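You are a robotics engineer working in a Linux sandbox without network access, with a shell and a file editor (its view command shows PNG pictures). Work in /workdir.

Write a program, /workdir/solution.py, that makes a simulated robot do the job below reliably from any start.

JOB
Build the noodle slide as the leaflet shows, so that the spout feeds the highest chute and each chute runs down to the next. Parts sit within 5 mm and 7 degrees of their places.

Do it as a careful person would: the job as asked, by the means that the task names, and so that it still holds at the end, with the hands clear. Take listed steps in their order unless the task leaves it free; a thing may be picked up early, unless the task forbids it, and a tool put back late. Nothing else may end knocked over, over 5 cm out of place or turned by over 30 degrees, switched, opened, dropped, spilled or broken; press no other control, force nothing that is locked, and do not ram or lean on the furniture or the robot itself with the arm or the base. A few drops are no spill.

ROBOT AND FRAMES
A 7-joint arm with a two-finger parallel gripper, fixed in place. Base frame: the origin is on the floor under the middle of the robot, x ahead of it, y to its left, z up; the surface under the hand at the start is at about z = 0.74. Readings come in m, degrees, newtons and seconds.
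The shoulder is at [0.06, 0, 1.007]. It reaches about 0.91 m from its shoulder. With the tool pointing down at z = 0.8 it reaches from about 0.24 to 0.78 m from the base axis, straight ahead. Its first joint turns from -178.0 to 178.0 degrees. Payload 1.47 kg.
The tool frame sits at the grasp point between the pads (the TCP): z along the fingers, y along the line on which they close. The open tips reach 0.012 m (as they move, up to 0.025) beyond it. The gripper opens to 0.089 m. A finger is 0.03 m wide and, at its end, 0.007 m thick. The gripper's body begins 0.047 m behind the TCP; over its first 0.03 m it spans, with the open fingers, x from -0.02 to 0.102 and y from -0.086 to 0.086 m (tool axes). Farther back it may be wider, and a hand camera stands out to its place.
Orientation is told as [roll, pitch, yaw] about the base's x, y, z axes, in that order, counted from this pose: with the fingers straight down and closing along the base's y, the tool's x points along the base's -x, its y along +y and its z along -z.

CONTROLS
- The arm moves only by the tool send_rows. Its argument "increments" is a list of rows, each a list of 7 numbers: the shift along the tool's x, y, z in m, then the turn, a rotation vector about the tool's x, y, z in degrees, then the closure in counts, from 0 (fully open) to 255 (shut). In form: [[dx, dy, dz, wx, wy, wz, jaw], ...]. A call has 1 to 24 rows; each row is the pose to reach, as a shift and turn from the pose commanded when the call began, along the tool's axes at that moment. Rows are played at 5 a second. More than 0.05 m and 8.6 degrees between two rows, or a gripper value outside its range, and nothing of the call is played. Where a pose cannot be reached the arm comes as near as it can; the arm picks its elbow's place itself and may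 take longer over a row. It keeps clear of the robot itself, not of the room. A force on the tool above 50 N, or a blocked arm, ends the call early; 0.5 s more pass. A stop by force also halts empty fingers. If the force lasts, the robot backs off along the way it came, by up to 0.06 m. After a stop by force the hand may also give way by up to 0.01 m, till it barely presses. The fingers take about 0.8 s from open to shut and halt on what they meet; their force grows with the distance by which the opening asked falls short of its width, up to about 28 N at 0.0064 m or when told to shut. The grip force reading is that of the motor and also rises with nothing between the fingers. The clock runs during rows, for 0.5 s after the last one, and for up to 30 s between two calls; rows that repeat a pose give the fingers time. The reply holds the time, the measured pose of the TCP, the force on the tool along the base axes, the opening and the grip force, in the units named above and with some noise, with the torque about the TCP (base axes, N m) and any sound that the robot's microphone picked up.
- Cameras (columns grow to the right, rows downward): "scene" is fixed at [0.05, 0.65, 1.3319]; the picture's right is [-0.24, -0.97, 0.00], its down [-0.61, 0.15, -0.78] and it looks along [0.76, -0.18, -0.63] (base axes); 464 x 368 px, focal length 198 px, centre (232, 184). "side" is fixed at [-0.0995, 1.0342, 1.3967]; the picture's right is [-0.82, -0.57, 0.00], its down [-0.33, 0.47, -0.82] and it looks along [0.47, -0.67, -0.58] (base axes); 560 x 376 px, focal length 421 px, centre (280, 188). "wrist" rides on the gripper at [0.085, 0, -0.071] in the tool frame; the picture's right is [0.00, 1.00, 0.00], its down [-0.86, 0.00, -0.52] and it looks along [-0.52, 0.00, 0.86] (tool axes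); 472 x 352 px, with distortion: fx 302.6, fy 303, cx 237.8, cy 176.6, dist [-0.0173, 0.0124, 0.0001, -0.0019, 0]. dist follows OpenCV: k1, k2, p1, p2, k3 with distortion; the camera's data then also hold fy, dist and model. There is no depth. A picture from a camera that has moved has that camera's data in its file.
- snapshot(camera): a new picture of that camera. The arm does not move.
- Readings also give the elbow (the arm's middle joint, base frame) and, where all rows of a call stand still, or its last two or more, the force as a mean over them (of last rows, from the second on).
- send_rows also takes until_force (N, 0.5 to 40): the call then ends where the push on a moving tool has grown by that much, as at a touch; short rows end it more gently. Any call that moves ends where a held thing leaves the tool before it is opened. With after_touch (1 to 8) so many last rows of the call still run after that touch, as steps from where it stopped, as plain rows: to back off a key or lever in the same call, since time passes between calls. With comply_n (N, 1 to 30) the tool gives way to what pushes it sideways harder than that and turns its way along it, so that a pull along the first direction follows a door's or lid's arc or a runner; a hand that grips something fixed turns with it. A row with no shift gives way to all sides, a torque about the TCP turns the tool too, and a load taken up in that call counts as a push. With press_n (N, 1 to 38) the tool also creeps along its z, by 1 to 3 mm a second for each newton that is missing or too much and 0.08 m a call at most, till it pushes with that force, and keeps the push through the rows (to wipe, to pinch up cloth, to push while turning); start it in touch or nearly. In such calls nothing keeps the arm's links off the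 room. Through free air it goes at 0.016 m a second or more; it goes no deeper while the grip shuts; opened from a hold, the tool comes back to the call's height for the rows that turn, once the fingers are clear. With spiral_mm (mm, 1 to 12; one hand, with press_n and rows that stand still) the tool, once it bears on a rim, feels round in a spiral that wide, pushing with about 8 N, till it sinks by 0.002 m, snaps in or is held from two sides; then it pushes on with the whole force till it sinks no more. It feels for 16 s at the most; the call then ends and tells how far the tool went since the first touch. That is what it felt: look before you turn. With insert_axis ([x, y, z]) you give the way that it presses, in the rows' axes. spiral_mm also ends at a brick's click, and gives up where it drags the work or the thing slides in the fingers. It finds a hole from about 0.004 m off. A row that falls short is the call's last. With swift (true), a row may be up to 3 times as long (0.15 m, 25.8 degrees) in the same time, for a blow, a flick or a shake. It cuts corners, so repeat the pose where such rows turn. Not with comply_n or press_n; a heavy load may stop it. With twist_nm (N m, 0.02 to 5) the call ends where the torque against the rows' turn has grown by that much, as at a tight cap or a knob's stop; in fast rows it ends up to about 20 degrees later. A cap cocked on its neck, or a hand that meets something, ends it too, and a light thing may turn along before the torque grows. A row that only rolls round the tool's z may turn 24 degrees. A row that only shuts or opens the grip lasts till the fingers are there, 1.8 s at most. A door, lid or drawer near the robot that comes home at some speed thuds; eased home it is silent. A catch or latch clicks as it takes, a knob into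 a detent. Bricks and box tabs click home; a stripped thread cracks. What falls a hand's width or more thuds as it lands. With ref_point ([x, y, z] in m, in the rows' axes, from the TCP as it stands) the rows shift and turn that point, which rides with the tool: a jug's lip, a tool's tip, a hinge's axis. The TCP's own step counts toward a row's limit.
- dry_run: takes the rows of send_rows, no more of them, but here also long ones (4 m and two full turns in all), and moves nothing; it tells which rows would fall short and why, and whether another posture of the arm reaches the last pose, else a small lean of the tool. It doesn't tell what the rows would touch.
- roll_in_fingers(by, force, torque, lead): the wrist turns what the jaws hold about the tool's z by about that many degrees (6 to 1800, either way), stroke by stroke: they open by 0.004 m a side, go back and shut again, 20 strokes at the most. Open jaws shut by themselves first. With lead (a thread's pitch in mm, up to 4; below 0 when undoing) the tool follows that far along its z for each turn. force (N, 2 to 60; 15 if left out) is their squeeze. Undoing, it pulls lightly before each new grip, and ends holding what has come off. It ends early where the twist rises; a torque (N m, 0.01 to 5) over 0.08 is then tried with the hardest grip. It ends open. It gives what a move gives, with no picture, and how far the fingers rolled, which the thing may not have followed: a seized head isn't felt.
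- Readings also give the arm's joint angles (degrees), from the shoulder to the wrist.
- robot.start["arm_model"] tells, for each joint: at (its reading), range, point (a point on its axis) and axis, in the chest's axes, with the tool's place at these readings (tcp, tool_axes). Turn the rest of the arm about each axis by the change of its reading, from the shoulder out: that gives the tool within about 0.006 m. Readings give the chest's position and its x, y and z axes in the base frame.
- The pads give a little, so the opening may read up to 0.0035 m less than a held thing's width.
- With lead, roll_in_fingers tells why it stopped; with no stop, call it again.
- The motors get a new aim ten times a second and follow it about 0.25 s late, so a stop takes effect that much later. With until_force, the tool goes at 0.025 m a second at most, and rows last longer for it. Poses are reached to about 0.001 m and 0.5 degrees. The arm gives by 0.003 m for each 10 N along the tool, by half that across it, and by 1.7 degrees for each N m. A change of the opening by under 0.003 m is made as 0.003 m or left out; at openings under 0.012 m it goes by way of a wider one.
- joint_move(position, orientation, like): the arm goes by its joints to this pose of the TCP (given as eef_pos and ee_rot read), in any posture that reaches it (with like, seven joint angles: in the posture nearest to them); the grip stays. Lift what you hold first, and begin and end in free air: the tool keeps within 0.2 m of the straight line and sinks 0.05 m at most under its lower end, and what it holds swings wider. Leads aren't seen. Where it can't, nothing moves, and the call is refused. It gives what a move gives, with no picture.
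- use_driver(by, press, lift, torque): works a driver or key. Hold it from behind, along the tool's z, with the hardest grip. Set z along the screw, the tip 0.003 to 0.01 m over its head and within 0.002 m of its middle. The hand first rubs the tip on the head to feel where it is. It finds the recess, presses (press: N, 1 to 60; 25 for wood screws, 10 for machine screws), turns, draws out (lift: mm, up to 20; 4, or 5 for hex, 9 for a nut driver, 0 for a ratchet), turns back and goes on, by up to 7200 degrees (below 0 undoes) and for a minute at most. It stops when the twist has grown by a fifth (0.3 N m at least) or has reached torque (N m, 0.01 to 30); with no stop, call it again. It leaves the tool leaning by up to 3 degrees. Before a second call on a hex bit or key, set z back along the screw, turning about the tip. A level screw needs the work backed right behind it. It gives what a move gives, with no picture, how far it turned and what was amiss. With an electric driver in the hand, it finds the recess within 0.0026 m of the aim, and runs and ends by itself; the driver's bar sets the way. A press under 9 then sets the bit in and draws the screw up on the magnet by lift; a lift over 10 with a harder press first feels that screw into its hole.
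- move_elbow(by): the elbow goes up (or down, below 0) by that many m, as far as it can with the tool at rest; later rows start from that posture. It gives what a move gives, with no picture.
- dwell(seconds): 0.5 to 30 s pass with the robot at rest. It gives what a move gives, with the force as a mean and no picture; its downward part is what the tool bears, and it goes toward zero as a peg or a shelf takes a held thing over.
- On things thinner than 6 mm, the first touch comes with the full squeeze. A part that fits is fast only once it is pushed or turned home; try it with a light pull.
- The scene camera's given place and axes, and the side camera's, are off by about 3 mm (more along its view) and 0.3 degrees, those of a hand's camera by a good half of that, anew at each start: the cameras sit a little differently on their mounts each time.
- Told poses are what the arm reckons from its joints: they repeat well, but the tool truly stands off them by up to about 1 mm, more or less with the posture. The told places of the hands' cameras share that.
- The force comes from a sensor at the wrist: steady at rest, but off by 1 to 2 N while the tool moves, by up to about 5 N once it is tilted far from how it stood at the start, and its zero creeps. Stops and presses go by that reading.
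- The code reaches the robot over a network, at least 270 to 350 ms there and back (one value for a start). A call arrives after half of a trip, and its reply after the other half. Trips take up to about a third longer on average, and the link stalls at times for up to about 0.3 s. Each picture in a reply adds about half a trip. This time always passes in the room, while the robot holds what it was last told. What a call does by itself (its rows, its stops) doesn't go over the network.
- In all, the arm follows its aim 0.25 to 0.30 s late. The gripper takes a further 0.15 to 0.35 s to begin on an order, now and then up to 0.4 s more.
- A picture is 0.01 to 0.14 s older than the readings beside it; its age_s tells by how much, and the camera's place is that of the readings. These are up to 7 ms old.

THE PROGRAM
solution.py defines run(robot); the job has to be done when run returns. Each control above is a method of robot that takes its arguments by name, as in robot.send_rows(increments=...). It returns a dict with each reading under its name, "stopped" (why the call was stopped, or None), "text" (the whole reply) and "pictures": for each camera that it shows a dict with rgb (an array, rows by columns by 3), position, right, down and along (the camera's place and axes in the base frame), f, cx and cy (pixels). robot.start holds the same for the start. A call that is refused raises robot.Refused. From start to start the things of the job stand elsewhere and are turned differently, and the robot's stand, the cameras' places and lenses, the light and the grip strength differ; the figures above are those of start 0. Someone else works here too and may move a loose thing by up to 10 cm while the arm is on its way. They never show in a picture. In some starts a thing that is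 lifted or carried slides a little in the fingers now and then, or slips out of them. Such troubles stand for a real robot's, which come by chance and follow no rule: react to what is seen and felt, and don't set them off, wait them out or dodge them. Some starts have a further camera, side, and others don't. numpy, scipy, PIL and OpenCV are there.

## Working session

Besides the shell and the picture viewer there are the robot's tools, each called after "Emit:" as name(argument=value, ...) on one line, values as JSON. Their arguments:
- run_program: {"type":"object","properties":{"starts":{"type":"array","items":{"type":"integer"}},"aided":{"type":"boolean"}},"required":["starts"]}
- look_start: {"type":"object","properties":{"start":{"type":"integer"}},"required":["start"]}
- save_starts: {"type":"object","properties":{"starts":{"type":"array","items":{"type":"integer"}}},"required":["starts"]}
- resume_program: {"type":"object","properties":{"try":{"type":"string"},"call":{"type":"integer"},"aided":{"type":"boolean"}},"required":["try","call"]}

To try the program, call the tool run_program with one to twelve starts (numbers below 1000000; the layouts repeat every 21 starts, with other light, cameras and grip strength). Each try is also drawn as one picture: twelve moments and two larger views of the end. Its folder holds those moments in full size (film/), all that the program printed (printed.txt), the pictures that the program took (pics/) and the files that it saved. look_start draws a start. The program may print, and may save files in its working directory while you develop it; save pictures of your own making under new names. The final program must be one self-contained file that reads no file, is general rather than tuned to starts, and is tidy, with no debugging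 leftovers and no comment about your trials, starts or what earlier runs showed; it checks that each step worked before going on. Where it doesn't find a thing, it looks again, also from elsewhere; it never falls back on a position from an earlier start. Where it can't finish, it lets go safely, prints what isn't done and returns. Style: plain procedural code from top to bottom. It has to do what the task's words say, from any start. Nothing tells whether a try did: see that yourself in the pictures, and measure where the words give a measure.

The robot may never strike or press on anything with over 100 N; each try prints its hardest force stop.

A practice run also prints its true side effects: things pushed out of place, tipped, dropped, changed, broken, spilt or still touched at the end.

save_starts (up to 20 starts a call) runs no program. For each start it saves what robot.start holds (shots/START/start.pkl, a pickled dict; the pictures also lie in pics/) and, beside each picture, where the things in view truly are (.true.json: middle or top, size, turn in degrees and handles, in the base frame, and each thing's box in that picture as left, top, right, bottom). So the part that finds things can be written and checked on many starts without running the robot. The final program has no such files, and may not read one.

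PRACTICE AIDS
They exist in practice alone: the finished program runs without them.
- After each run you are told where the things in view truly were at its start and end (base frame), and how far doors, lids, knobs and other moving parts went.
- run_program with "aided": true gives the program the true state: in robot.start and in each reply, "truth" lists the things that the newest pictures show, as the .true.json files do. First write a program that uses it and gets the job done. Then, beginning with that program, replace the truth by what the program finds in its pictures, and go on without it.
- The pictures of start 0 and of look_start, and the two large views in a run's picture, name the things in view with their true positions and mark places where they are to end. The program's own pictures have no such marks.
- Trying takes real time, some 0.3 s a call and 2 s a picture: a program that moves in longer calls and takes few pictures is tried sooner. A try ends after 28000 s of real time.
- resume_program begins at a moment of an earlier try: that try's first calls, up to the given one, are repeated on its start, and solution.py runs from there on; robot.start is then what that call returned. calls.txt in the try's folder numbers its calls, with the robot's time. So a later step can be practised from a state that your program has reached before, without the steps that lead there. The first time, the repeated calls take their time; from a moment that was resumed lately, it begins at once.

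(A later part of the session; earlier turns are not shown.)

```bash
cd /workdir && cat src/c_arm.py src/d_see.py
```

```text
# ---------------------------------------------------------------- the arm: kinematics, clearance, paths

def forward(q):
    """Tool frames, joint points and joint axes for rows of joint angles."""
    arm = S.arm
    turn = np.radians(np.atleast_2d(q) - arm['at'])
    R, t = np.tile(np.eye(3), (len(turn), 1, 1)), np.tile(S.chest, (len(turn), 1))
    points, axes = [], []
    for j in range(7):
        points.append(R @ arm['point'][j] + t)
        axes.append(R @ arm['axis'][j])
        K = np.cross(np.eye(3), arm['axis'][j])
        R = R @ (np.eye(3) + np.sin(turn[:, j, None, None]) * K + (1 - np.cos(turn[:, j, None, None])) * (K @ K))
        t = points[-1] - R @ arm['point'][j]
    T = np.tile(np.eye(4), (len(turn), 1, 1))
    T[:, :3, :3], T[:, :3, 3] = R @ arm['tool_axes'].T, R @ arm['tcp'] + t
    return T, np.stack(points, 1), np.stack(axes, 1)


def solve(goals, q, steps=40):
    """Joint angles near q for the tool frames, and which of them are reached."""
    low, high = S.arm['range'][:, 0] + 7, S.arm['range'][:, 1] - 4
    low[3], high[6] = 33, high[6] - 3
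    q = np.clip(np.broadcast_to(q, (len(goals), 7)), low, high)
    for step in range(steps):
        T, points, axes = forward(q)
        spin = np.cross(T[:, :3, :3], goals[:, :3, :3], axis=1).sum(2) / 2
        miss = np.hstack([goals[:, :3, 3] - T[:, :3, 3], 0.25 * spin])
        J = np.concatenate([np.cross(axes, T[:, None, :3, 3] - points), 0.25 * axes], 2)
        pull = -np.radians(q) * [0, 0, 0.15, 0, 0.05, 0, 0] * (step < steps - 20)
        rest = miss - (pull[:, None] @ J)[:, 0]
        dq = pull + (J @ np.linalg.solve(J.transpose(0, 2, 1) @ J + 1e-4 * np.eye(6), rest[..., None]))[..., 0]
        q = np.clip(q + np.degrees(dq) / np.maximum(1, np.abs(dq).max(1, keepdims=True) / 0.4), low, high)
    return q, (np.linalg.norm(miss, axis=1) < 0.001) & (angle_between(T, goals) < 5)


def postures(goals):
    """An easy posture for each tool frame and how awkward it is (inf where there is none)."""
    out = goals[:, :3, 3] - 0.2 * goals[:, :3, 2] - S.shoulder
    q = np.tile([0.0, 15, 0, 100, 0, 65, 0], (len(goals), 1))
    q[:, 0] = np.degrees(np.arctan2(out[:, 1], out[:, 0]))
    M = forward(q)[0][:, :3, :3].transpose(0, 2, 1) @ goals[:, :3, :3]
    q[:, 6] = np.degrees(np.arctan2(M[:, 1, 0] - M[:, 0, 1], M[:, 0, 0] + M[:, 1, 1]))
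    q, ok = solve(goals, q)
    cost = (np.maximum(0, 60 - q[:, 3]) / 15 + np.maximum(0, q[:, 3] - 165) / 10 + np.maximum(0, 25 - q[:, 5]) / 10
            + np.maximum(0, -35 - q[:, 1]) / 5 + np.maximum(0, abs(q[:, 6]) - 130) / 20 + abs(q[:, 4]) / 60 + abs(q[:, 2]) / 40)
    return q, np.where(ok, cost, np.inf)


def tip_depth(width):
    return 0.0255 - (width - 0.02) ** 2 / 0.365


def hand_boxes(width):
    """The hand at this opening as boxes in the tool frame; the first two are the pads."""
    h, tip = width / 2, tip_depth(width)
    side = [[(-0.015, h, tip - 0.047), (0.015, h + 0.0075, tip)],
            [(-0.009, h + 0.005, tip - 0.05), (0.009, h + 0.014, tip - 0.011)],
            [(-0.015, h - 0.001, tip - 0.07), (0.015, h + 0.022, tip - 0.04)],
            [(-0.012, h, -0.08), (0.012, h + 0.045, tip - 0.052)]]
    fingers = [box for (a, b, c), (d, e, f) in side for box in ([(a, b, c), (d, e, f)], [(a, -e, c), (d, -b, f)])]
    return np.array(fingers + [[(-0.026, -0.052, -0.085), (0.026, 0.052, -0.046)],
                               [(-0.04, -0.052, -0.15), (0.04, 0.052, -0.085)],
                               [(-0.064, -0.02, -0.115), (-0.03, 0.02, -0.065)],
                               [(0.064, -0.02, -0.095), (0.106, 0.02, -0.052)],
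                               [(0.03, -0.012, -0.12), (0.08, 0.012, -0.075)],
                               [(-0.047, -0.047, -0.3), (0.047, 0.062, -0.15)]])


def box_gap(T, boxes, cloud):
    """The least distance from boxes in frame T to the cloud, counted up to 4 cm."""
    local = (cloud - T[:3, 3]) @ T[:3, :3]
    local = local[((local > boxes[:, 0].min(0) - 0.04) & (local < boxes[:, 1].max(0) + 0.04)).all(1), None]
    out = np.maximum(boxes[:, 0] - local, local - boxes[:, 1])
    return (np.linalg.norm(np.maximum(out, 0), axis=2) + np.minimum(out.max(2), 0)).min(initial=0.04)


def lowest(T, boxes):
    return T[..., 2, 3] + (boxes * T[..., None, None, 2, :3]).min(-2).sum(-1).min(-1)


def clearances(q, width, cloud, held=None):
    """For each row of joint angles, the gap from arm, hand and held points (tool frame) to the cloud and the table."""
    tools, points, _ = forward(q)
    boxes = hand_boxes(width)
    column = np.array([(*S.shoulder[:2], z) for z in np.arange(TABLE, 1.08, 0.03)])
    for T, P in zip(tools, points):
        balls = np.array([P[3] + (P[4] - P[3]) * s for s in (0.2, 0.5, 0.75, 1)] + [(P[4] + P[6] - 0.1 * T[:3, 2]) / 2])
        gap = min(cloud.query(balls, distance_upper_bound=0.12)[0].min() - 0.075, balls[:, 2].min() - 0.075 - S.floor,
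                  box_gap(T, boxes, cloud.data), lowest(T, boxes) - S.floor + 0.003,
                  box_gap(T, boxes + [[-0.07] * 3, [0.07] * 3], column))
        if held is not None:
            load = apply(T, held)
            gap = min(gap, cloud.query(load, distance_upper_bound=0.04)[0].min() - 0.002, load[:, 2].min() - S.floor + 0.008)
        yield gap


def path_clear(qs, width, cloud, held, margin):
    """Whether straight joint moves through qs keep the margin, or near their ends what those have."""
    dense = [qs[0]]
    for a, b in zip(qs, qs[1:]):
        dense += list(np.linspace(a, b, 2 + int((abs(b - a) * [0.7, 0.7, 0.5, 0.5, 0.3, 0.3, 0.15]).sum()))[1:])
    dense = np.array(dense)
    places = forward(dense)[0][:, :3, 3]
    run = np.r_[0, np.cumsum(np.linalg.norm(np.diff(places, axis=0), axis=1) + 0.0015 * abs(np.diff(dense[:, 6])))]
    first, last = clearances(dense[[0, -1]], width, cloud, held)
    need = np.minimum(margin, np.minimum(first - 0.003 + 0.1 * run, last - 0.003 + 0.1 * (run[-1] - run)))
    order = np.argsort(np.arange(len(dense)) % 5, kind='stable')
    return all(gap >= least for gap, least in zip(clearances(dense[order], width, cloud, held), need[order]))


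def raised(q, heights):
    """Postures near q with the tool at these heights, drawn in toward the shoulder where the reach asks for it."""
    T = forward(q)[0][0]
    inward = unit((S.shoulder - T[:3, 3]) * [1, 1, 0])
    pulls = (0, 0.015, 0.03, 0.06, 0.1, 0.15, 0.22, -0.04, -0.1)
    goals = np.array([shifted(T, inward * d + [0, 0, max(0, z - T[2, 3])]) for z in heights for d in pulls])
    found, ok = solve(goals, q, 20)
    found, ok = found.reshape(len(heights), -1, 7), ok.reshape(len(heights), -1)
    return [row[good.argmax()] if good.any() else None for row, good in zip(found, ok)]


def routes(start, goal, width, cloud, held=None):
    """Clear joint paths from start to goal: roomy ones before tight ones, low ones before high ones."""
    ends = forward([start, goal])[0][:, 2, 3]
    heights = ends.min() + np.array([0.02, 0.04, 0.06, 0.09, 0.12, 0.16, 0.2, 0.25, 0.3, 0.36, 0.43])
    paths = [[goal]]
    for z, a, middle, b in zip(heights, raised(start, heights), raised((start + goal) / 2, heights), raised(goal, heights)):
        if a is not None and b is not None:
            paths += [[a] * int(z > ends[0] + 0.004) + via + [b] * int(z > ends[1] + 0.004) + [goal]
                      for via in [[], [middle]][:1 + (middle is not None)]]
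    for margin in (0.02, 0.008):
        yield from (path for path in paths if path_clear([start] + path, width, cloud, held, margin))


# ---------------------------------------------------------------- moving

def tool():
    return frame(*S.reading['eef_pos'], *S.reading['ee_rot'][::-1]) @ DOWN


def joints():
    return np.array(S.reading['joint angles'], float)


def counts(width):
    return int(np.clip(round(255 * (1 - width / FULL_OPEN)), 0, 255))


def rows_to(goal, step):
    move = inverse(tool()) @ goal
    turn = Rotation.from_matrix(move[:3, :3]).as_rotvec(degrees=True)
    n = max(1, int(np.ceil(max(np.linalg.norm(move[:3, 3]) / step, np.linalg.norm(turn) / 6))))
    n = min(n, 22)
    return [[*(move[:3, 3] * k / n).tolist(), *(turn * k / n).tolist(), S.jaw] for k in range(1, n + 1)]


def take_reading(reading):
    S.reading = reading
    if S.held and ('left the tool' in (reading['stopped'] or '') or reading['grip_width'] < S.held.width - 0.008):
        S.held.T, S.held, S.jaw = None, None, 0
        raise Trouble('the part slipped out of the fingers')


def line(goal, step=0.025, **options):
    """Moves the tool straight to a frame; returns why it stopped, if it did."""
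    rows = rows_to(goal, step)
    take_reading(S.robot.send_rows(increments=rows + rows[-1:] * (not options), **options))
    log('line', S.reading['stopped'] or '', quiet=not S.reading['stopped'])
    return S.reading['stopped']


def set_jaw(width):
    S.jaw = counts(width)
    take_reading(S.robot.send_rows(increments=[[0, 0, 0, 0, 0, 0, S.jaw]] * 2))


def joint_move(goal, q):
    """Goes to a tool frame in posture q; returns whether the robot found a way."""
    turn = Rotation.from_matrix((goal @ DOWN)[:3, :3]).as_euler('xyz', degrees=True)
    try:
        take_reading(S.robot.joint_move(position=goal[:3, 3].tolist(), orientation=turn.tolist(), like=q.tolist()))
    except S.robot.Refused:
        log('refused', q.round(), joints())
        return False
    if S.reading['stopped']:
        raise Trouble('the arm was stopped: ' + S.reading['stopped'])
    return True


def travel(goal, q, cloud):
    """Goes to a tool frame in posture q along a clear path; returns whether it arrived."""
    held = S.held and apply(S.held.in_hand, S.shapes[S.held.kind].skin[::3])
    for attempt in range(3):
        path = next(islice(routes(joints(), q, S.reading['grip_width'], cloud, held), attempt, None), None)
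        if path is None:
            log('no route', q.round(), joints())
            return False
        if all(joint_move(forward(via)[0][0], via) for via in path[:-1]) and joint_move(goal, q):
            return True
    return False
# ---------------------------------------------------------------- pictures and fitting shapes to them

def camera_frame(picture):
    T = np.eye(4)
    u, _, v = np.linalg.svd(np.c_[picture['right'], picture['down'], picture['along']])
    T[:3, :3], T[:3, 3] = u @ v, picture['position']
    return T


def make_view(picture, width):
    K = np.array([[picture['f'], 0, picture['cx']], [0, picture.get('fy', picture['f']), picture['cy']], [0, 0, 1]])
    size = picture['rgb'].shape[1::-1]
    maps = cv2.initUndistortRectifyMap(K, np.array(picture.get('dist', [0] * 5), float), None, K, size, cv2.CV_32FC1)
    rgb = cv2.remap(np.ascontiguousarray(picture['rgb']), *maps, cv2.INTER_CUBIC, borderMode=cv2.BORDER_REPLICATE)
    view = SimpleNamespace(told=camera_frame(picture), K=K, size=size, rgb=rgb, width=width,
                           image=cv2.GaussianBlur(rgb.astype(np.float32), (0, 0), 0.7))
    view.fingers = np.zeros(size[::-1], np.uint8)
    for low, high in hand_boxes(width)[:8]:
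        corners = np.array(np.meshgrid(*zip(low - 0.0005, high + 0.0005))).reshape(3, -1).T
        outline = pixels(view, apply(inverse(S.mount @ S.trim), corners))
        cv2.fillConvexPoly(view.fingers, cv2.convexHull(outline.round().astype(np.int32)), 1)
    view.fingers = cv2.dilate(view.fingers, np.ones((5, 5), np.uint8)) > 0
    return view


def to_camera(view):
    return inverse(view.told @ S.trim)


def pixels(view, points):
    return points[..., :2] / np.maximum(points[..., 2:], 0.01) * np.diag(view.K)[:2] + view.K[:2, 2]


def in_picture(view, spots, border=4):
    """Which picture points are inside the frame and not behind a finger."""
    inside = ((spots > border) & (spots < np.array(view.size) - 1 - border)).all(-1)
    at = np.where(inside[..., None], spots, 0).round().astype(int)
    return inside & ~view.fingers[at[..., 1], at[..., 0]]


def covered(points, triangles):
    """Which points (camera frame) lie behind one of the triangles."""
    triangles = triangles[np.linalg.det(triangles) < -1e-12]
    if not len(triangles) or not len(points):
        return np.zeros(len(points), bool)
    shares = inverse(triangles.transpose(0, 2, 1)).astype(np.float32) @ points.T.astype(np.float32)
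    return ((shares.min(1) >= 0) & (shares.sum(1) > 1 + 0.0006 / np.linalg.norm(points, axis=1))).any(0)


def visible_edges(kind, T, view, others=()):
    """Numbers of the shape's edge points that show in the view; others are (kind, frame) that may hide them."""
    model, camera = S.shapes[kind], to_camera(view)
    M = camera @ T
    facing = ((inverse(M)[:3, 3] - model.edge)[:, None] * model.normals).sum(2) > 0
    shown = np.flatnonzero((facing[:, 0] != facing[:, 1]) | (model.crease & facing.all(1)))
    points = apply(M, model.edge[shown])
    keep = in_picture(view, pixels(view, points)) & (points[:, 2] > 0.02)
    for other, at in [] if others is None else [(kind, T), *others]:
        if not keep.any():
            break
        outline = pixels(view, apply(camera @ at, S.shapes[other].skin[::10]))
        spots = pixels(view, points)
        near = keep & ((spots > outline.min(0) - 15) & (spots < outline.max(0) + 15)).all(1)
        if near.any():
            keep[near] = ~covered(points[near], apply(camera @ at, S.shapes[other].triangles))
    return shown[keep]


def edge_matches(kind, T, view, shown, reach):
    """For each edge point the nearest clear edge in the picture: its place, the normal and a weight."""
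    model, M = S.shapes[kind], to_camera(view) @ T
    spots = pixels(view, apply(M, model.edge[shown]))
    along = unit(1e4 * (pixels(view, apply(M, model.edge[shown] + 1e-4 * model.along[shown])) - spots))
    across = along[:, ::-1] * [1, -1]
    if not len(shown):
        return spots, across, np.zeros(0)
    steps = np.arange(-reach - 0.75, reach + 0.76, 0.25)
    strip = 0
    for k in (-1.5, 0, 1.5):
        at = ((spots + k * along)[:, None] + steps[:, None] * across[:, None]).astype(np.float32)
        strip = strip + cv2.remap(view.image, at, None, cv2.INTER_CUBIC, borderMode=cv2.BORDER_REPLICATE) / 3
    slope = np.linalg.norm(strip[:, 4:] - strip[:, :-4], axis=2)
    before, middle, after, steps = slope[:, :-2], slope[:, 1:-1], slope[:, 2:], steps[3:-3]
    merit = ((middle >= before) & (middle > after)) * middle / (middle + 15) * np.exp(-0.5 * (steps / reach) ** 2)
    best = np.arange(len(shown)), merit.argmax(1)
    a, b, c = before[best], middle[best], after[best]
    offset = steps[best[1]] + 0.25 * np.clip(0.5 * (a - c) / np.minimum(a - 2 * b + c, -1e-6), -1, 1)
    return spots + offset[:, None] * across, across, (merit.max(1) > 0) * b ** 2 / (b ** 2 + 36)


def nudge(x):
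    T = np.eye(4)
    T[:3, :3], T[:3, 3] = Rotation.from_rotvec(x[3:]).as_matrix(), x[:3]
    return T


def robust_step(misses, weights, x, spread, scale):
    """One robust least-squares step on x, which is drawn toward zero by its spread."""
    miss = misses(x)
    J = np.array([(misses(x + 1e-5 * e) - miss) / 1e-5 for e in np.eye(len(x))]).T * spread
    step = np.zeros(len(x))
    for _ in range(6):
        w = weights / (1 + ((miss + J @ step) / scale) ** 2)
        step = -np.linalg.solve(J.T @ (J * w[:, None]) + 4 * np.eye(len(x)), J.T @ (w * miss) + 4 * x / spread)
    return x + step * spread


def fit(kind, T, views, spread, others=(), axes=None, reaches=(5, 3, 2, 1.5, 1.5)):
    """Moves the shape onto the pictures' edges. spread: how freely it shifts (m) and turns (rad) in the frame axes."""
    axes = frame(*T[:3, 3]) if axes is None else axes
    local, x, spread = inverse(axes) @ T, np.zeros(6), np.array(spread) + 1e-7
    edge, cameras = S.shapes[kind].edge, [to_camera(view) for view in views]
    for reach in reaches:
        shown = [visible_edges(kind, T, view, others) for view in views]
        found = [edge_matches(kind, T, view, k, reach) for view, k in zip(views, shown)]

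        def misses(x):
            at = axes @ nudge(x) @ local
            return np.concatenate([((pixels(view, apply(camera @ at, edge[k])) - spots) * across).sum(1)
                                   for view, camera, k, (spots, across, _) in zip(views, cameras, shown, found)])

        x = robust_step(misses, np.concatenate([w for _, _, w in found]), x, spread, 0.35 * reach)
        T = axes @ nudge(x) @ local
    return T


def edge_score(kind, T, views, others=(), solid=None):
    """The share of the shape's visible edges that the pictures confirm, and how many points that rests on."""
    marks = []
    for view in views:
        shown = visible_edges(kind, T, view, others)
        shown = shown if solid is None else shown[S.shapes[kind].solid[shown] == solid]
        spots, across, weight = edge_matches(kind, T, view, shown, 1.5)
        miss = ((pixels(view, apply(to_camera(view) @ T, S.shapes[kind].edge[shown])) - spots) * across).sum(1)
        marks += list(weight * np.exp(-0.5 * (miss / 0.8) ** 2))
    return sum(marks) / max(1, len(marks)), len(marks)


def flattened(view, image, plane, size, cell, border):
    """The picture laid onto a plane, as a grid of this size and cell that is centred on the plane's origin."""
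    grid = np.array([[cell, 0, -cell * (size[0] - 1) / 2], [0, cell, -cell * (size[1] - 1) / 2], [0, 0, 0], [0, 0, 1]])
    return cv2.warpPerspective(image, view.K @ (to_camera(view) @ plane)[:3] @ grid, size,
                               flags=cv2.INTER_LINEAR | cv2.WARP_INVERSE_MAP, borderMode=border)


def spot_basin(view):
    """The frame at which the empty basin's pattern fits this view best, and how well."""
    x, y = np.meshgrid(np.arange(-37, 38) * 4.0, np.arange(-28, 29) * 4.0)
    pattern = np.where((abs(x) > 139) | (abs(y) > 103), 0.6, 0.0)
    pattern[abs(np.hypot(x - RING[0], y - RING[1]) - 29) < 3] = 1
    pattern[abs(np.maximum(abs(x - PUMP_FRAME[0]), abs(y - PUMP_FRAME[1])) - 24.5) < 3] = 1
    for px, py in PEGS.values():
        pattern[np.hypot(x - px, y - py) < 19] = 1
    pattern = cv2.GaussianBlur(pattern.astype(np.float32), (0, 0), 1.2)
    bright = cv2.GaussianBlur(view.image[..., 0], (0, 0), 2)
    eye, along = view.told[:3, 3], view.told[:3, 2]
    middle = eye + along * (TABLE + 0.018 - eye[2]) / along[2]
    best = (-1, None)
    for yaw in range(0, 360, 4):
        plane = frame(*middle, yaw=yaw)
        match = cv2.matchTemplate(flattened(view, bright, plane, (235, 217), 0.004, cv2.BORDER_REPLICATE), pattern, cv2.TM_CCOEFF_NORMED)
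        _, score, _, (i, j) = cv2.minMaxLoc(match)
        if score > best[0]:
            best = (score, plane @ frame((i - 80) * 0.004, (j - 80) * 0.004, -0.018))
    return best
```

```bash
cd /workdir && cat src/e_find.py src/f_plan.py
```

```text
# ---------------------------------------------------------------- finding things by colour

HUES = [(GREEN, -0.3, -1.1), (GREEN, -0.18, -0.7), (GREEN, -0.05, -0.9), (PALE, 0, -0.22), (PALE, 0, -0.42),
        (BLUE, -0.3, 0.18), (BLUE, -0.7, 0.35), (WHITE, 0.01, -0.04), (WHITE, 0.06, -0.12), (DARK, -0.15, -0.1),
        (WOOD, 0.11, -0.27), (WOOD, 0.17, -0.45), (WOOD, 0.2, -0.75)]


def chroma(rgb):
    logs = np.log(np.maximum(rgb, 1))
    return logs[..., ::2] - logs[..., 1:2]


def calibrate(basin, views):
    """Finds the camera's true seat on the hand and its colour cast from views of the empty basin; returns the basin's frame."""
    spread = np.array([0.01, 0.01, 0.0003, 1e-7, 1e-7, 0.05] + [0.004] * 3 + [0.008] * 3)
    x, edge, T = np.zeros(12), S.shapes['basin'].edge, basin
    for reach in (4, 3, 2, 1.5, 1.5):
        shown = [visible_edges('basin', T, view, [('basin wall', T)]) for view in views]
        found = [edge_matches('basin', T, view, k, reach) for view, k in zip(views, shown)]

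        def misses(x):
            return np.concatenate([((pixels(view, apply(inverse(view.told @ nudge(x[6:])) @ basin @ nudge(x[:6]), edge[k])) - spots) * across).sum(1)
                                   for view, k, (spots, across, _) in zip(views, shown, found)])

        x = robust_step(misses, np.concatenate([w for _, _, w in found]), x, spread, 0.35 * reach)
        T, S.trim = basin @ nudge(x[:6]), nudge(x[6:])
    discs = np.vstack([circle(14, PEG_FOOT) + (*place, 0) for place in PEGS.values()]) / 1000
    samples = []
    for view in views:
        spots = pixels(view, apply(to_camera(view) @ T, discs))
        at = spots[in_picture(view, spots)].round().astype(int)
        samples += list(chroma(view.image[at[:, 1], at[:, 0]]))
    S.cast = np.array([1, 0.7]) * (np.median(samples, 0) - (0, -0.3))
    return T


def colour_labels(view):
    """The colour class of each pixel."""
    hues = np.array(HUES)
    distance = (((chroma(view.image) - S.cast)[..., None, :] - hues[:, 1:]) ** 2 * (1, 0.25)).sum(-1)
    labels = hues[distance.argmin(-1), 0].astype(np.uint8)
    light = view.image.max(2)
    around = cv2.medianBlur(light.astype(np.uint8), 61)
    labels[np.isin(labels, (WHITE, PALE)) & (light < np.minimum(0.5 * around + 20, 120))] = DARK
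    warm = labels == WOOD
    gy, gx = np.gradient(np.log(light + 15)) * cv2.erode(warm.astype(np.uint8), np.ones((3, 3), np.uint8))
    xx, xy, yy = (cv2.GaussianBlur(product, (0, 0), 3) for product in (gx * gx, gx * gy, gy * gy))
    labels[warm & ((xx + yy) / 2 - np.hypot((xx - yy) / 2, xy) > 0.026 ** 2)] = WICKER
    return labels


CELL, GRID, TABLE_FRONT = 0.004, (281, 201), -0.25
RESTS = {'short post': [(90, 0)], 'medium post': [(90, 0)], 'tall post': [(90, 0)], 'riser': [(92, 0)], 'pump': [(90, 0)],
         'strainer': [(89, 0), (180, 0)], 'spout': [(180, 0), (15, 90), (15, -90)], 'chute': [(173, 0), (0, 80), (0, -80)]}


def colour_shares(views):
    """For each colour and each cell over the table round the basin, the share of the views that show that colour there."""
    shares = np.zeros((43, GRID[1], GRID[0], 6), np.float32)
    for view in views:
        marks = (colour_labels(view)[..., None] == np.arange(6)).astype(np.float32)
        marks[..., 5] = 1
        marks[view.fingers] = 0
        for k, layer in enumerate(shares):
            layer += flattened(view, marks, S.area @ frame(z=k * CELL), GRID, CELL, cv2.BORDER_CONSTANT)
    return np.ascontiguousarray(np.moveaxis(shares[..., :5] / np.maximum(shares[..., 5:] + 0.3, 2.3), 3, 0))


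def resting(kind, pitch, roll):
    """The frame of a part that rests on the origin, turned over by these angles."""
    T = frame(pitch=pitch, roll=roll)
    points = apply(T, S.shapes[kind].skin)
    return shifted(T, -np.r_[points.mean(0)[:2], points[:, 2].min()]) if pitch or roll else T


def probes(kind, rest):
    """Points on a resting part that show from above and points just beside it, with their colours and weights."""
    model, rng = S.shapes[kind], np.random.default_rng(0)
    skin, beside = apply(rest, model.skin), apply(rest, model.skin + 0.009 * model.outward)
    free = (cKDTree(skin).query(beside)[0] > 0.008) & (beside[:, 2] > 0)
    points, shown = np.vstack([skin, beside]), 0
    for yaw in (0, 90, 180, 270):
        camera = inverse(frame(yaw=yaw, pitch=25) @ frame(z=0.5, pitch=180))
        shown = shown + ~covered(apply(camera, points), apply(camera @ rest, model.triangles))
    picks = []
    for odds in (shown[:len(skin)], shown[len(skin):] * free):
        picks.append(rng.choice(len(skin), 150, p=odds / odds.sum()))
    return np.vstack([skin[picks[0]], beside[picks[1]]]), model.paint[np.r_[picks[0], picks[1]]], np.repeat([1 / 150, -1 / 150], 150)


def guesses(kind, shares, rests):
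    """Likely frames of a part by the colour shares, with their scores, the best first."""
    pad = 25
    padded, found = np.pad(shares, [(0, 0), (0, 3), (pad, pad), (pad, pad)]), []
    for pitch, roll in rests:
        rest = resting(kind, pitch, roll)
        points, colours, weights = probes(kind, rest)
        round_part = kind not in ('chute', 'spout', 'pump') and pitch % 180 == 0
        yaws = [0] if round_part else range(0, 90 if (kind, pitch) == ('pump', 0) else 360, 10)
        scores = np.zeros((len(yaws), GRID[1], GRID[0]), np.float32)
        for score, yaw in zip(scores, yaws):
            cells = (apply(frame(yaw=yaw), points) / CELL).round().astype(int) + (pad, pad, 0)
            for (i, j, k), colour, weight in zip(cells, colours, weights):
                cv2.scaleAdd(padded[colour, k, j:j + GRID[1], i:i + GRID[0]], weight, score, score)
        peaks = (scores == ndimage.maximum_filter(scores, (9, 13, 13), mode='wrap')) & (scores > 0.05)
        found += [(scores[n, j, i], S.area @ frame((i - GRID[0] // 2) * CELL, (j - GRID[1] // 2) * CELL, 0, yaws[n]) @ rest)
                  for n, j, i in np.argwhere(peaks)]
    return sorted(found, key=lambda guess: -guess[0])


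ON_TABLE = [0.006, 0.006, 0.0002, 0, 0, 0.15]
PROPPED = [0.004, 0.004, 0.001, 0.01, 0.01, 0.15]
LOOSE = [0.006, 0.006, 0.005, 0.1, 0.1, 0.15]


def turn_by_peg(kind, T, views, others):
    """Turns a post or riser about its axis till its square peg matches the pictures."""
    turns = [T @ frame(yaw=yaw) for yaw in range(-45, 45, 9)]
    return max(turns, key=lambda at: edge_score(kind, at, views, others, solid=0)[0])


def settle(kind, T, views, others, spread=ON_TABLE):
    """Fits a guessed part to the views; returns its frame and how well its edges are confirmed."""
    views = showing(kind, T, views)[:5]
    if not views:
        return T, 0
    T = fit(kind, T, views, spread, others, reaches=(5, 3, 2) if len(views) > 1 else (9, 6, 3, 2))
    if kind in PEGS or kind == 'riser':
        T = turn_by_peg(kind, T, views, others)
    T = fit(kind, T, views, spread, others, reaches=(2, 1.5))
    score = edge_score(kind, T, views, others)[0]
    return T, (2 * score + edge_score(kind, T, views, others, solid=0)[0]) / 3 if kind in PEGS else score


def skin_of(things):
    return np.vstack([np.zeros((0, 3))] + [apply(T, S.shapes[kind].skin) for kind, T in things])


def overlaps(kind, T, things):
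    """Whether a part in this frame would take the place of one of the things."""
    near = [thing for thing in things if np.linalg.norm(thing[1][:3, 3] - T[:3, 3]) < 0.25]
    return bool(near) and (cKDTree(skin_of(near)).query(apply(T, S.shapes[kind].skin[::5]))[0] < 0.008).mean() > 0.3


def locate(kinds, views, known, toppled):
    """Finds parts of these kinds in the views, apart from the known ones; returns (kind, frame) for each that shows."""
    shares, options = colour_shares(views), []
    for kind in dict.fromkeys(kinds):
        fresh = ((score, T) for score, T in guesses(kind, shares, [(0, 0)] + RESTS[kind] * toppled) if not overlaps(kind, T, known))
        for colour, T in islice(fresh, 5 * kinds.count(kind) + 5 * toppled):
            T, edges = settle(kind, T, views, known, LOOSE if toppled else ON_TABLE)
            if edges > 0.5 and colour > 0.12:
                options.append((edges + 0.5 * colour, kind, T))
    found, wanted = [], list(kinds)
    for score, kind, T in sorted(options, key=lambda option: -option[0]):
        if kind in wanted and not overlaps(kind, T, known + found):
            found.append((kind, T))
            wanted.remove(kind)
    return found


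def map_clutter(views, things):
    """Points that wrap whatever else stands on the table: the space through which no view sees bare wood."""
    size, cell, heights = (121, 91), 0.01, np.arange(0.01, 0.28, 0.01)
    clear = np.zeros((len(heights), size[1], size[0]), bool)
    for view in views:
        labels = colour_labels(view)
        bare = np.isin(labels, (WOOD, WICKER)) | ((labels == PALE) & (view.image[..., 0] > 240))
        bare = cv2.morphologyEx(bare.astype(np.uint8), cv2.MORPH_OPEN, np.ones((5, 5), np.uint8))
        _, patches, stats, _ = cv2.connectedComponentsWithStats(bare)
        bare[stats[patches, cv2.CC_STAT_AREA] < 600] = 0
        for kind, T in things:
            corners = apply(to_camera(view) @ T, S.shapes[kind].skin[::3])
            if corners[:, 2].min() > 0.03:
                outline = cv2.convexHull(pixels(view, corners).round().astype(np.int32))
                cv2.polylines(cv2.fillConvexPoly(bare, outline, 1), [outline], True, 1, 9)
        bare = cv2.erode(bare * ~view.fingers, np.ones((3, 3), np.uint8)).astype(np.float32)
        clear |= np.array([flattened(view, bare, S.area @ frame(z=z), size, cell, cv2.BORDER_CONSTANT) > 0.9 for z in heights])
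    y, x = np.mgrid[:size[1], :size[0]]
    ground = apply(S.area, np.stack([x - size[0] // 2, y - size[1] // 2, 0 * x], -1) * cell)
    over_table = (y > size[1] // 2 + TABLE_FRONT / cell) & (np.linalg.norm(ground[..., :2], axis=-1) > 0.24)
    taken = ndimage.binary_dilation(~clear[0] & over_table, np.ones((1, 3)))
    depth = (y - np.maximum.accumulate(np.where(taken, 0, y), 0)) * cell
    tops = (~clear * heights[:, None, None] * (heights[:, None, None] <= np.maximum(0.085, 1.45 * depth + 0.01))).max(0)
    solid = heights[:, None, None] <= ndimage.maximum_filter(tops * taken, 3) * taken
    k, j, i = np.nonzero(solid & ~ndimage.binary_erosion(np.pad(solid, [(1, 0), (0, 0), (0, 0)], 'edge'))[1:])
    return ground[j, i] + heights[k, None] * [0, 0, 1]
# ---------------------------------------------------------------- planning grips

APPROACH, LIFT, HOVER, RETREAT, RELEASE = 0.07, 0.018, 0.024, 0.05, 0.007
GRIP_DEPTHS = {'pump': (24, (16, 10, 4, -2)), 'strainer': (33, (15, 9, 3)), 'spout': (17, (10, 5, 0))}


def grip_ways(kind):
    """(frame at the middle of the grip, how far the fingertips pass it in mm, cost, whether it may seat the part)."""
    pitches, square = (0, -10, 10, -20, 20, -30, 30, -40, 40, -50, 50, -65, 65), (0, 90, 180, 270)
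    if kind == 'chute':
        rim = frame(z=0.042, pitch=7)
        ways = [(rim @ frame(x / 1000, roll=roll) @ frame(yaw=yaw, pitch=pitch), depth + 20 * abs(np.sin(np.radians(roll))),
                 abs(x) / 40 + (pitch / 25) ** 2 + min(abs(roll), 50) / 10 + (14 - depth) / 6, abs(roll) <= 15)
                for x in (0, -20, 20, -40, 40, -58, 58) for yaw in (0, 180) for pitch in pitches
                for roll in (0, -15, 15, -30, 30, -45, 45, -90, 90, 180) for depth in (14, 6)]
        return ways + [(rim @ frame(-0.0727, yaw=yaw, pitch=pitch), -2, 6, False) for yaw in (90, 270) for pitch in pitches[7:11]]
    height, depths = GRIP_DEPTHS.get(kind) or (SHOULDERS[kind] - 15, (16, 8, 1, -3))
    yaws = square if kind == 'pump' else np.arange(11.25, 360, 22.5)
    ways = [(frame(z=height / 1000, yaw=yaw, pitch=pitch), depth, (pitch / 25) ** 2 + (depths[0] - depth) / 6, True)
            for yaw in yaws if kind != 'spout' or abs(np.cos(np.radians(yaw))) > 0.5 for pitch in pitches for depth in depths]
    if kind in ('pump', 'riser'):
        ways += [(frame(z=(SHOULDERS[kind] + 7) / 1000, yaw=yaw, pitch=pitch), depth, (pitch / 25) ** 2 + (26 - depth) / 5, True)
                 for yaw in square for pitch in pitches[:9] for depth in (5, 2.5, 0, -2)]
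    return ways


def grips(kind):
    """The ways in which the fingers get a fair hold of a part, each with the tool's frame in the part's and the width."""
    model, found = S.shapes[kind], []
    for middle, depth, cost, seats in grip_ways(kind):
        x, y, z = apply(inverse(middle @ DOWN), np.vstack([model.skin, model.edge[model.crease]])).T
        tip = depth / 1000
        inner, outer = (y[(abs(x) < 0.015) & (z < tip + more) & (z > tip - 0.047)] for more in (-0.004, 0.001))
        if len(inner) > 8 and np.ptp(outer) < np.ptp(inner) + 0.0015:
            at = middle @ DOWN @ frame(0, (outer.max() + outer.min()) / 2, tip - tip_depth(np.ptp(outer)))
            if box_gap(at, hand_boxes(np.ptp(outer) + 0.004)[4:], model.skin) > 0.003:
                found.append(SimpleNamespace(at=at, width=np.ptp(outer), cost=cost, seats=seats))
    return found


def opening(grip):
    return grip.width + (0.022 if grip.seats else 0.012)


def things(without=None):
    """(kind, frame) of the basin and of the parts whose places are known."""
    basin = [] if S.basin is None else [('basin', S.basin), ('basin wall', S.basin)]
    return basin + [(part.kind, part.T) for part in S.parts if part is not without and part is not S.held and part.T is not None]


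def world(without=None):
    return cKDTree(np.vstack([S.clutter, skin_of(things(without))]))


def reach(tools, lift, back):
    """Postures for tool frames, for them lifted and for them drawn back, and the cost of each set."""
    q, cost = np.zeros((3, len(tools), 7)), np.full(len(tools), np.inf)
    fine = (tools[:, 2, 2] < -0.3) & (tools[:, 2, 3] > TABLE)
    q[0, fine], cost[fine] = postures(tools[fine])
    for k, goals in ((1, shifted(tools, [0, 0, lift])), (2, tools @ frame(z=-back))):
        fine = np.isfinite(cost)
        q[k, fine], ok = solve(goals[fine], q[0, fine], 12)
        cost[fine] += np.where(ok, 0, np.inf)
    return q, cost


def crowding(q, width, cloud, least=0.003):
    """The cost of how near the hand comes to things in these three postures and between them."""
    gap = 0.04
    for found in clearances(np.array([q[0], q[1], q[2], (q[0] + q[2]) / 2]), width, cloud):
        gap = min(gap, found)
        if gap < least:
            return np.inf
    return 6 * max(0, 1 - gap / 0.018) ** 2


def transfers(part, T, goals, seating):
    """Plans to take a part from frame T to one of the goals in one grip, the best first."""
    cloud = world(part)
    options = [grip for grip in S.grips[part.kind] if (grip.seats or not seating) and lowest(T @ grip.at, hand_boxes(opening(grip))) > TABLE]
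    if not options:
        return
    at = np.array([grip.at for grip in options])
    q_pick, cost = reach(T @ at, LIFT, APPROACH)
    pairs = [(i, goal) for i in np.flatnonzero(np.isfinite(cost)) for goal in goals]
    q_put, total = reach(np.array([goal @ at[i] for i, goal in pairs]).reshape(-1, 4, 4), HOVER, RETREAT)
    total += [cost[i] + options[i].cost + abs(q_pick[0, i, 6] - q[6]) / 200 for (i, _), q in zip(pairs, q_put[0])]
    queue, at_pick = sorted((total[k], False, k) for k in np.flatnonzero(np.isfinite(total))), {}
    while queue:
        price, checked, k = heapq.heappop(queue)
        i, goal = pairs[k]
        if checked:
            yield SimpleNamespace(grip=options[i], goal=goal, q_pick=q_pick[:, i], q_put=q_put[:, k], price=price)
            continue
        if i not in at_pick:
            at_pick[i] = crowding(q_pick[:, i], opening(options[i]), cloud)
        if at_pick[i] < np.inf and (at_put := crowding(q_put[:, k], options[i].width + RELEASE, cloud)) < np.inf:
            heapq.heappush(queue, (price + at_pick[i] + at_put, True, k))


def free_spots(part, near):
    """Roomy places on the table within easy reach, the best first, as frames."""
    x, y = np.mgrid[-0.4:0.41:0.02, TABLE_FRONT + 0.05:0.2:0.02]
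    spots = apply(S.area, np.c_[x.ravel(), y.ravel(), np.zeros(x.size)])
    room = cKDTree(world(part).data[:, :2]).query(spots[:, :2])[0]
    room = np.minimum(room, y.ravel() - TABLE_FRONT + 0.02)
    cost = (25 * np.maximum(0, 0.11 - room) + 8 * np.maximum(0, abs(np.linalg.norm(spots[:, :2] - S.shoulder[:2], axis=1) - 0.5) - 0.08)
            + 2 * np.linalg.norm(spots[:, :2] - near[:2], axis=1) + np.where(room > 0.04, 0, np.inf))
    while np.isfinite(cost.min()):
        spot = spots[cost.argmin()]
        cost[np.linalg.norm(spots - spot, axis=1) < 0.09] = np.inf
        yield frame(*spot[:2], TABLE)


def rests_at(part, spot, rests):
    """Frames in which a part can rest at this spot, clear of other things."""
    cloud, skin = world(part), S.shapes[part.kind].skin[::4]
    frames = [spot @ frame(yaw=yaw) @ resting(part.kind, *rest) for rest in rests for yaw in range(0, 360, 30)]
    return [T for T in frames if cloud.query(apply(T, skin), distance_upper_bound=0.03)[0].min() > 0.018]


def plan_move(part, step):
    """A grip that seats the part at once, or else one that brings it to a better place or posture on the table."""
    places = S.basin @ step.places
    plan = next(transfers(part, part.T, places, True), None)
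    if plan:
        return plan, True
    for spot in islice(free_spots(part, part.T[:3, 3]), 4):
        tried = []
        for plan in islice(transfers(part, part.T, rests_at(part, spot, [(0, 0)]), False), 60):
            if not any(plan.goal is goal for goal in tried):
                tried.append(plan.goal)
                if next(transfers(part, plan.goal, places, True), None):
                    return plan, False
    for spot in islice(free_spots(part, part.T[:3, 3]), 4):
        plan = next(transfers(part, part.T, rests_at(part, spot, [rest for rest in RESTS[part.kind] if rest[0] < 135]), False), None)
        if plan:
            return plan, False
    raise Trouble(f'no way to take the {part.kind}')


def steps():
    """The leaflet's steps: name, kind of part, its place in the basin's frame, and the turns that fit as well."""
    square, posts = (0, 90, 180, 270), list(PEGS)
    plan = [('strainer', 'strainer', (*RING, BASIN_FLOOR), range(0, 360, 90)), ('pump', 'pump', (*PUMP_FRAME, BASIN_FLOOR), square)]
    plan += [(post, post, (*PEGS[post], PEG_FOOT), square) for post in posts]
    plan += [('chute on the ' + post, 'chute', (*PEGS[post], PEG_FOOT + SHOULDERS[post]), [yaw]) for post, yaw in zip(posts, (180, -90, 0))]
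    plan += [('riser', 'riser', (*PUMP_FRAME, BASIN_FLOOR + SHOULDERS['pump']), square),
             ('spout', 'spout', (*PUMP_FRAME, BASIN_FLOOR + SHOULDERS['pump'] + SHOULDERS['riser']), [0])]
    return [SimpleNamespace(name=name, kind=kind, places=np.array([frame(*np.divide(place, 1000), yaw) for yaw in yaws]))
            for name, kind, place, yaws in plan]
```

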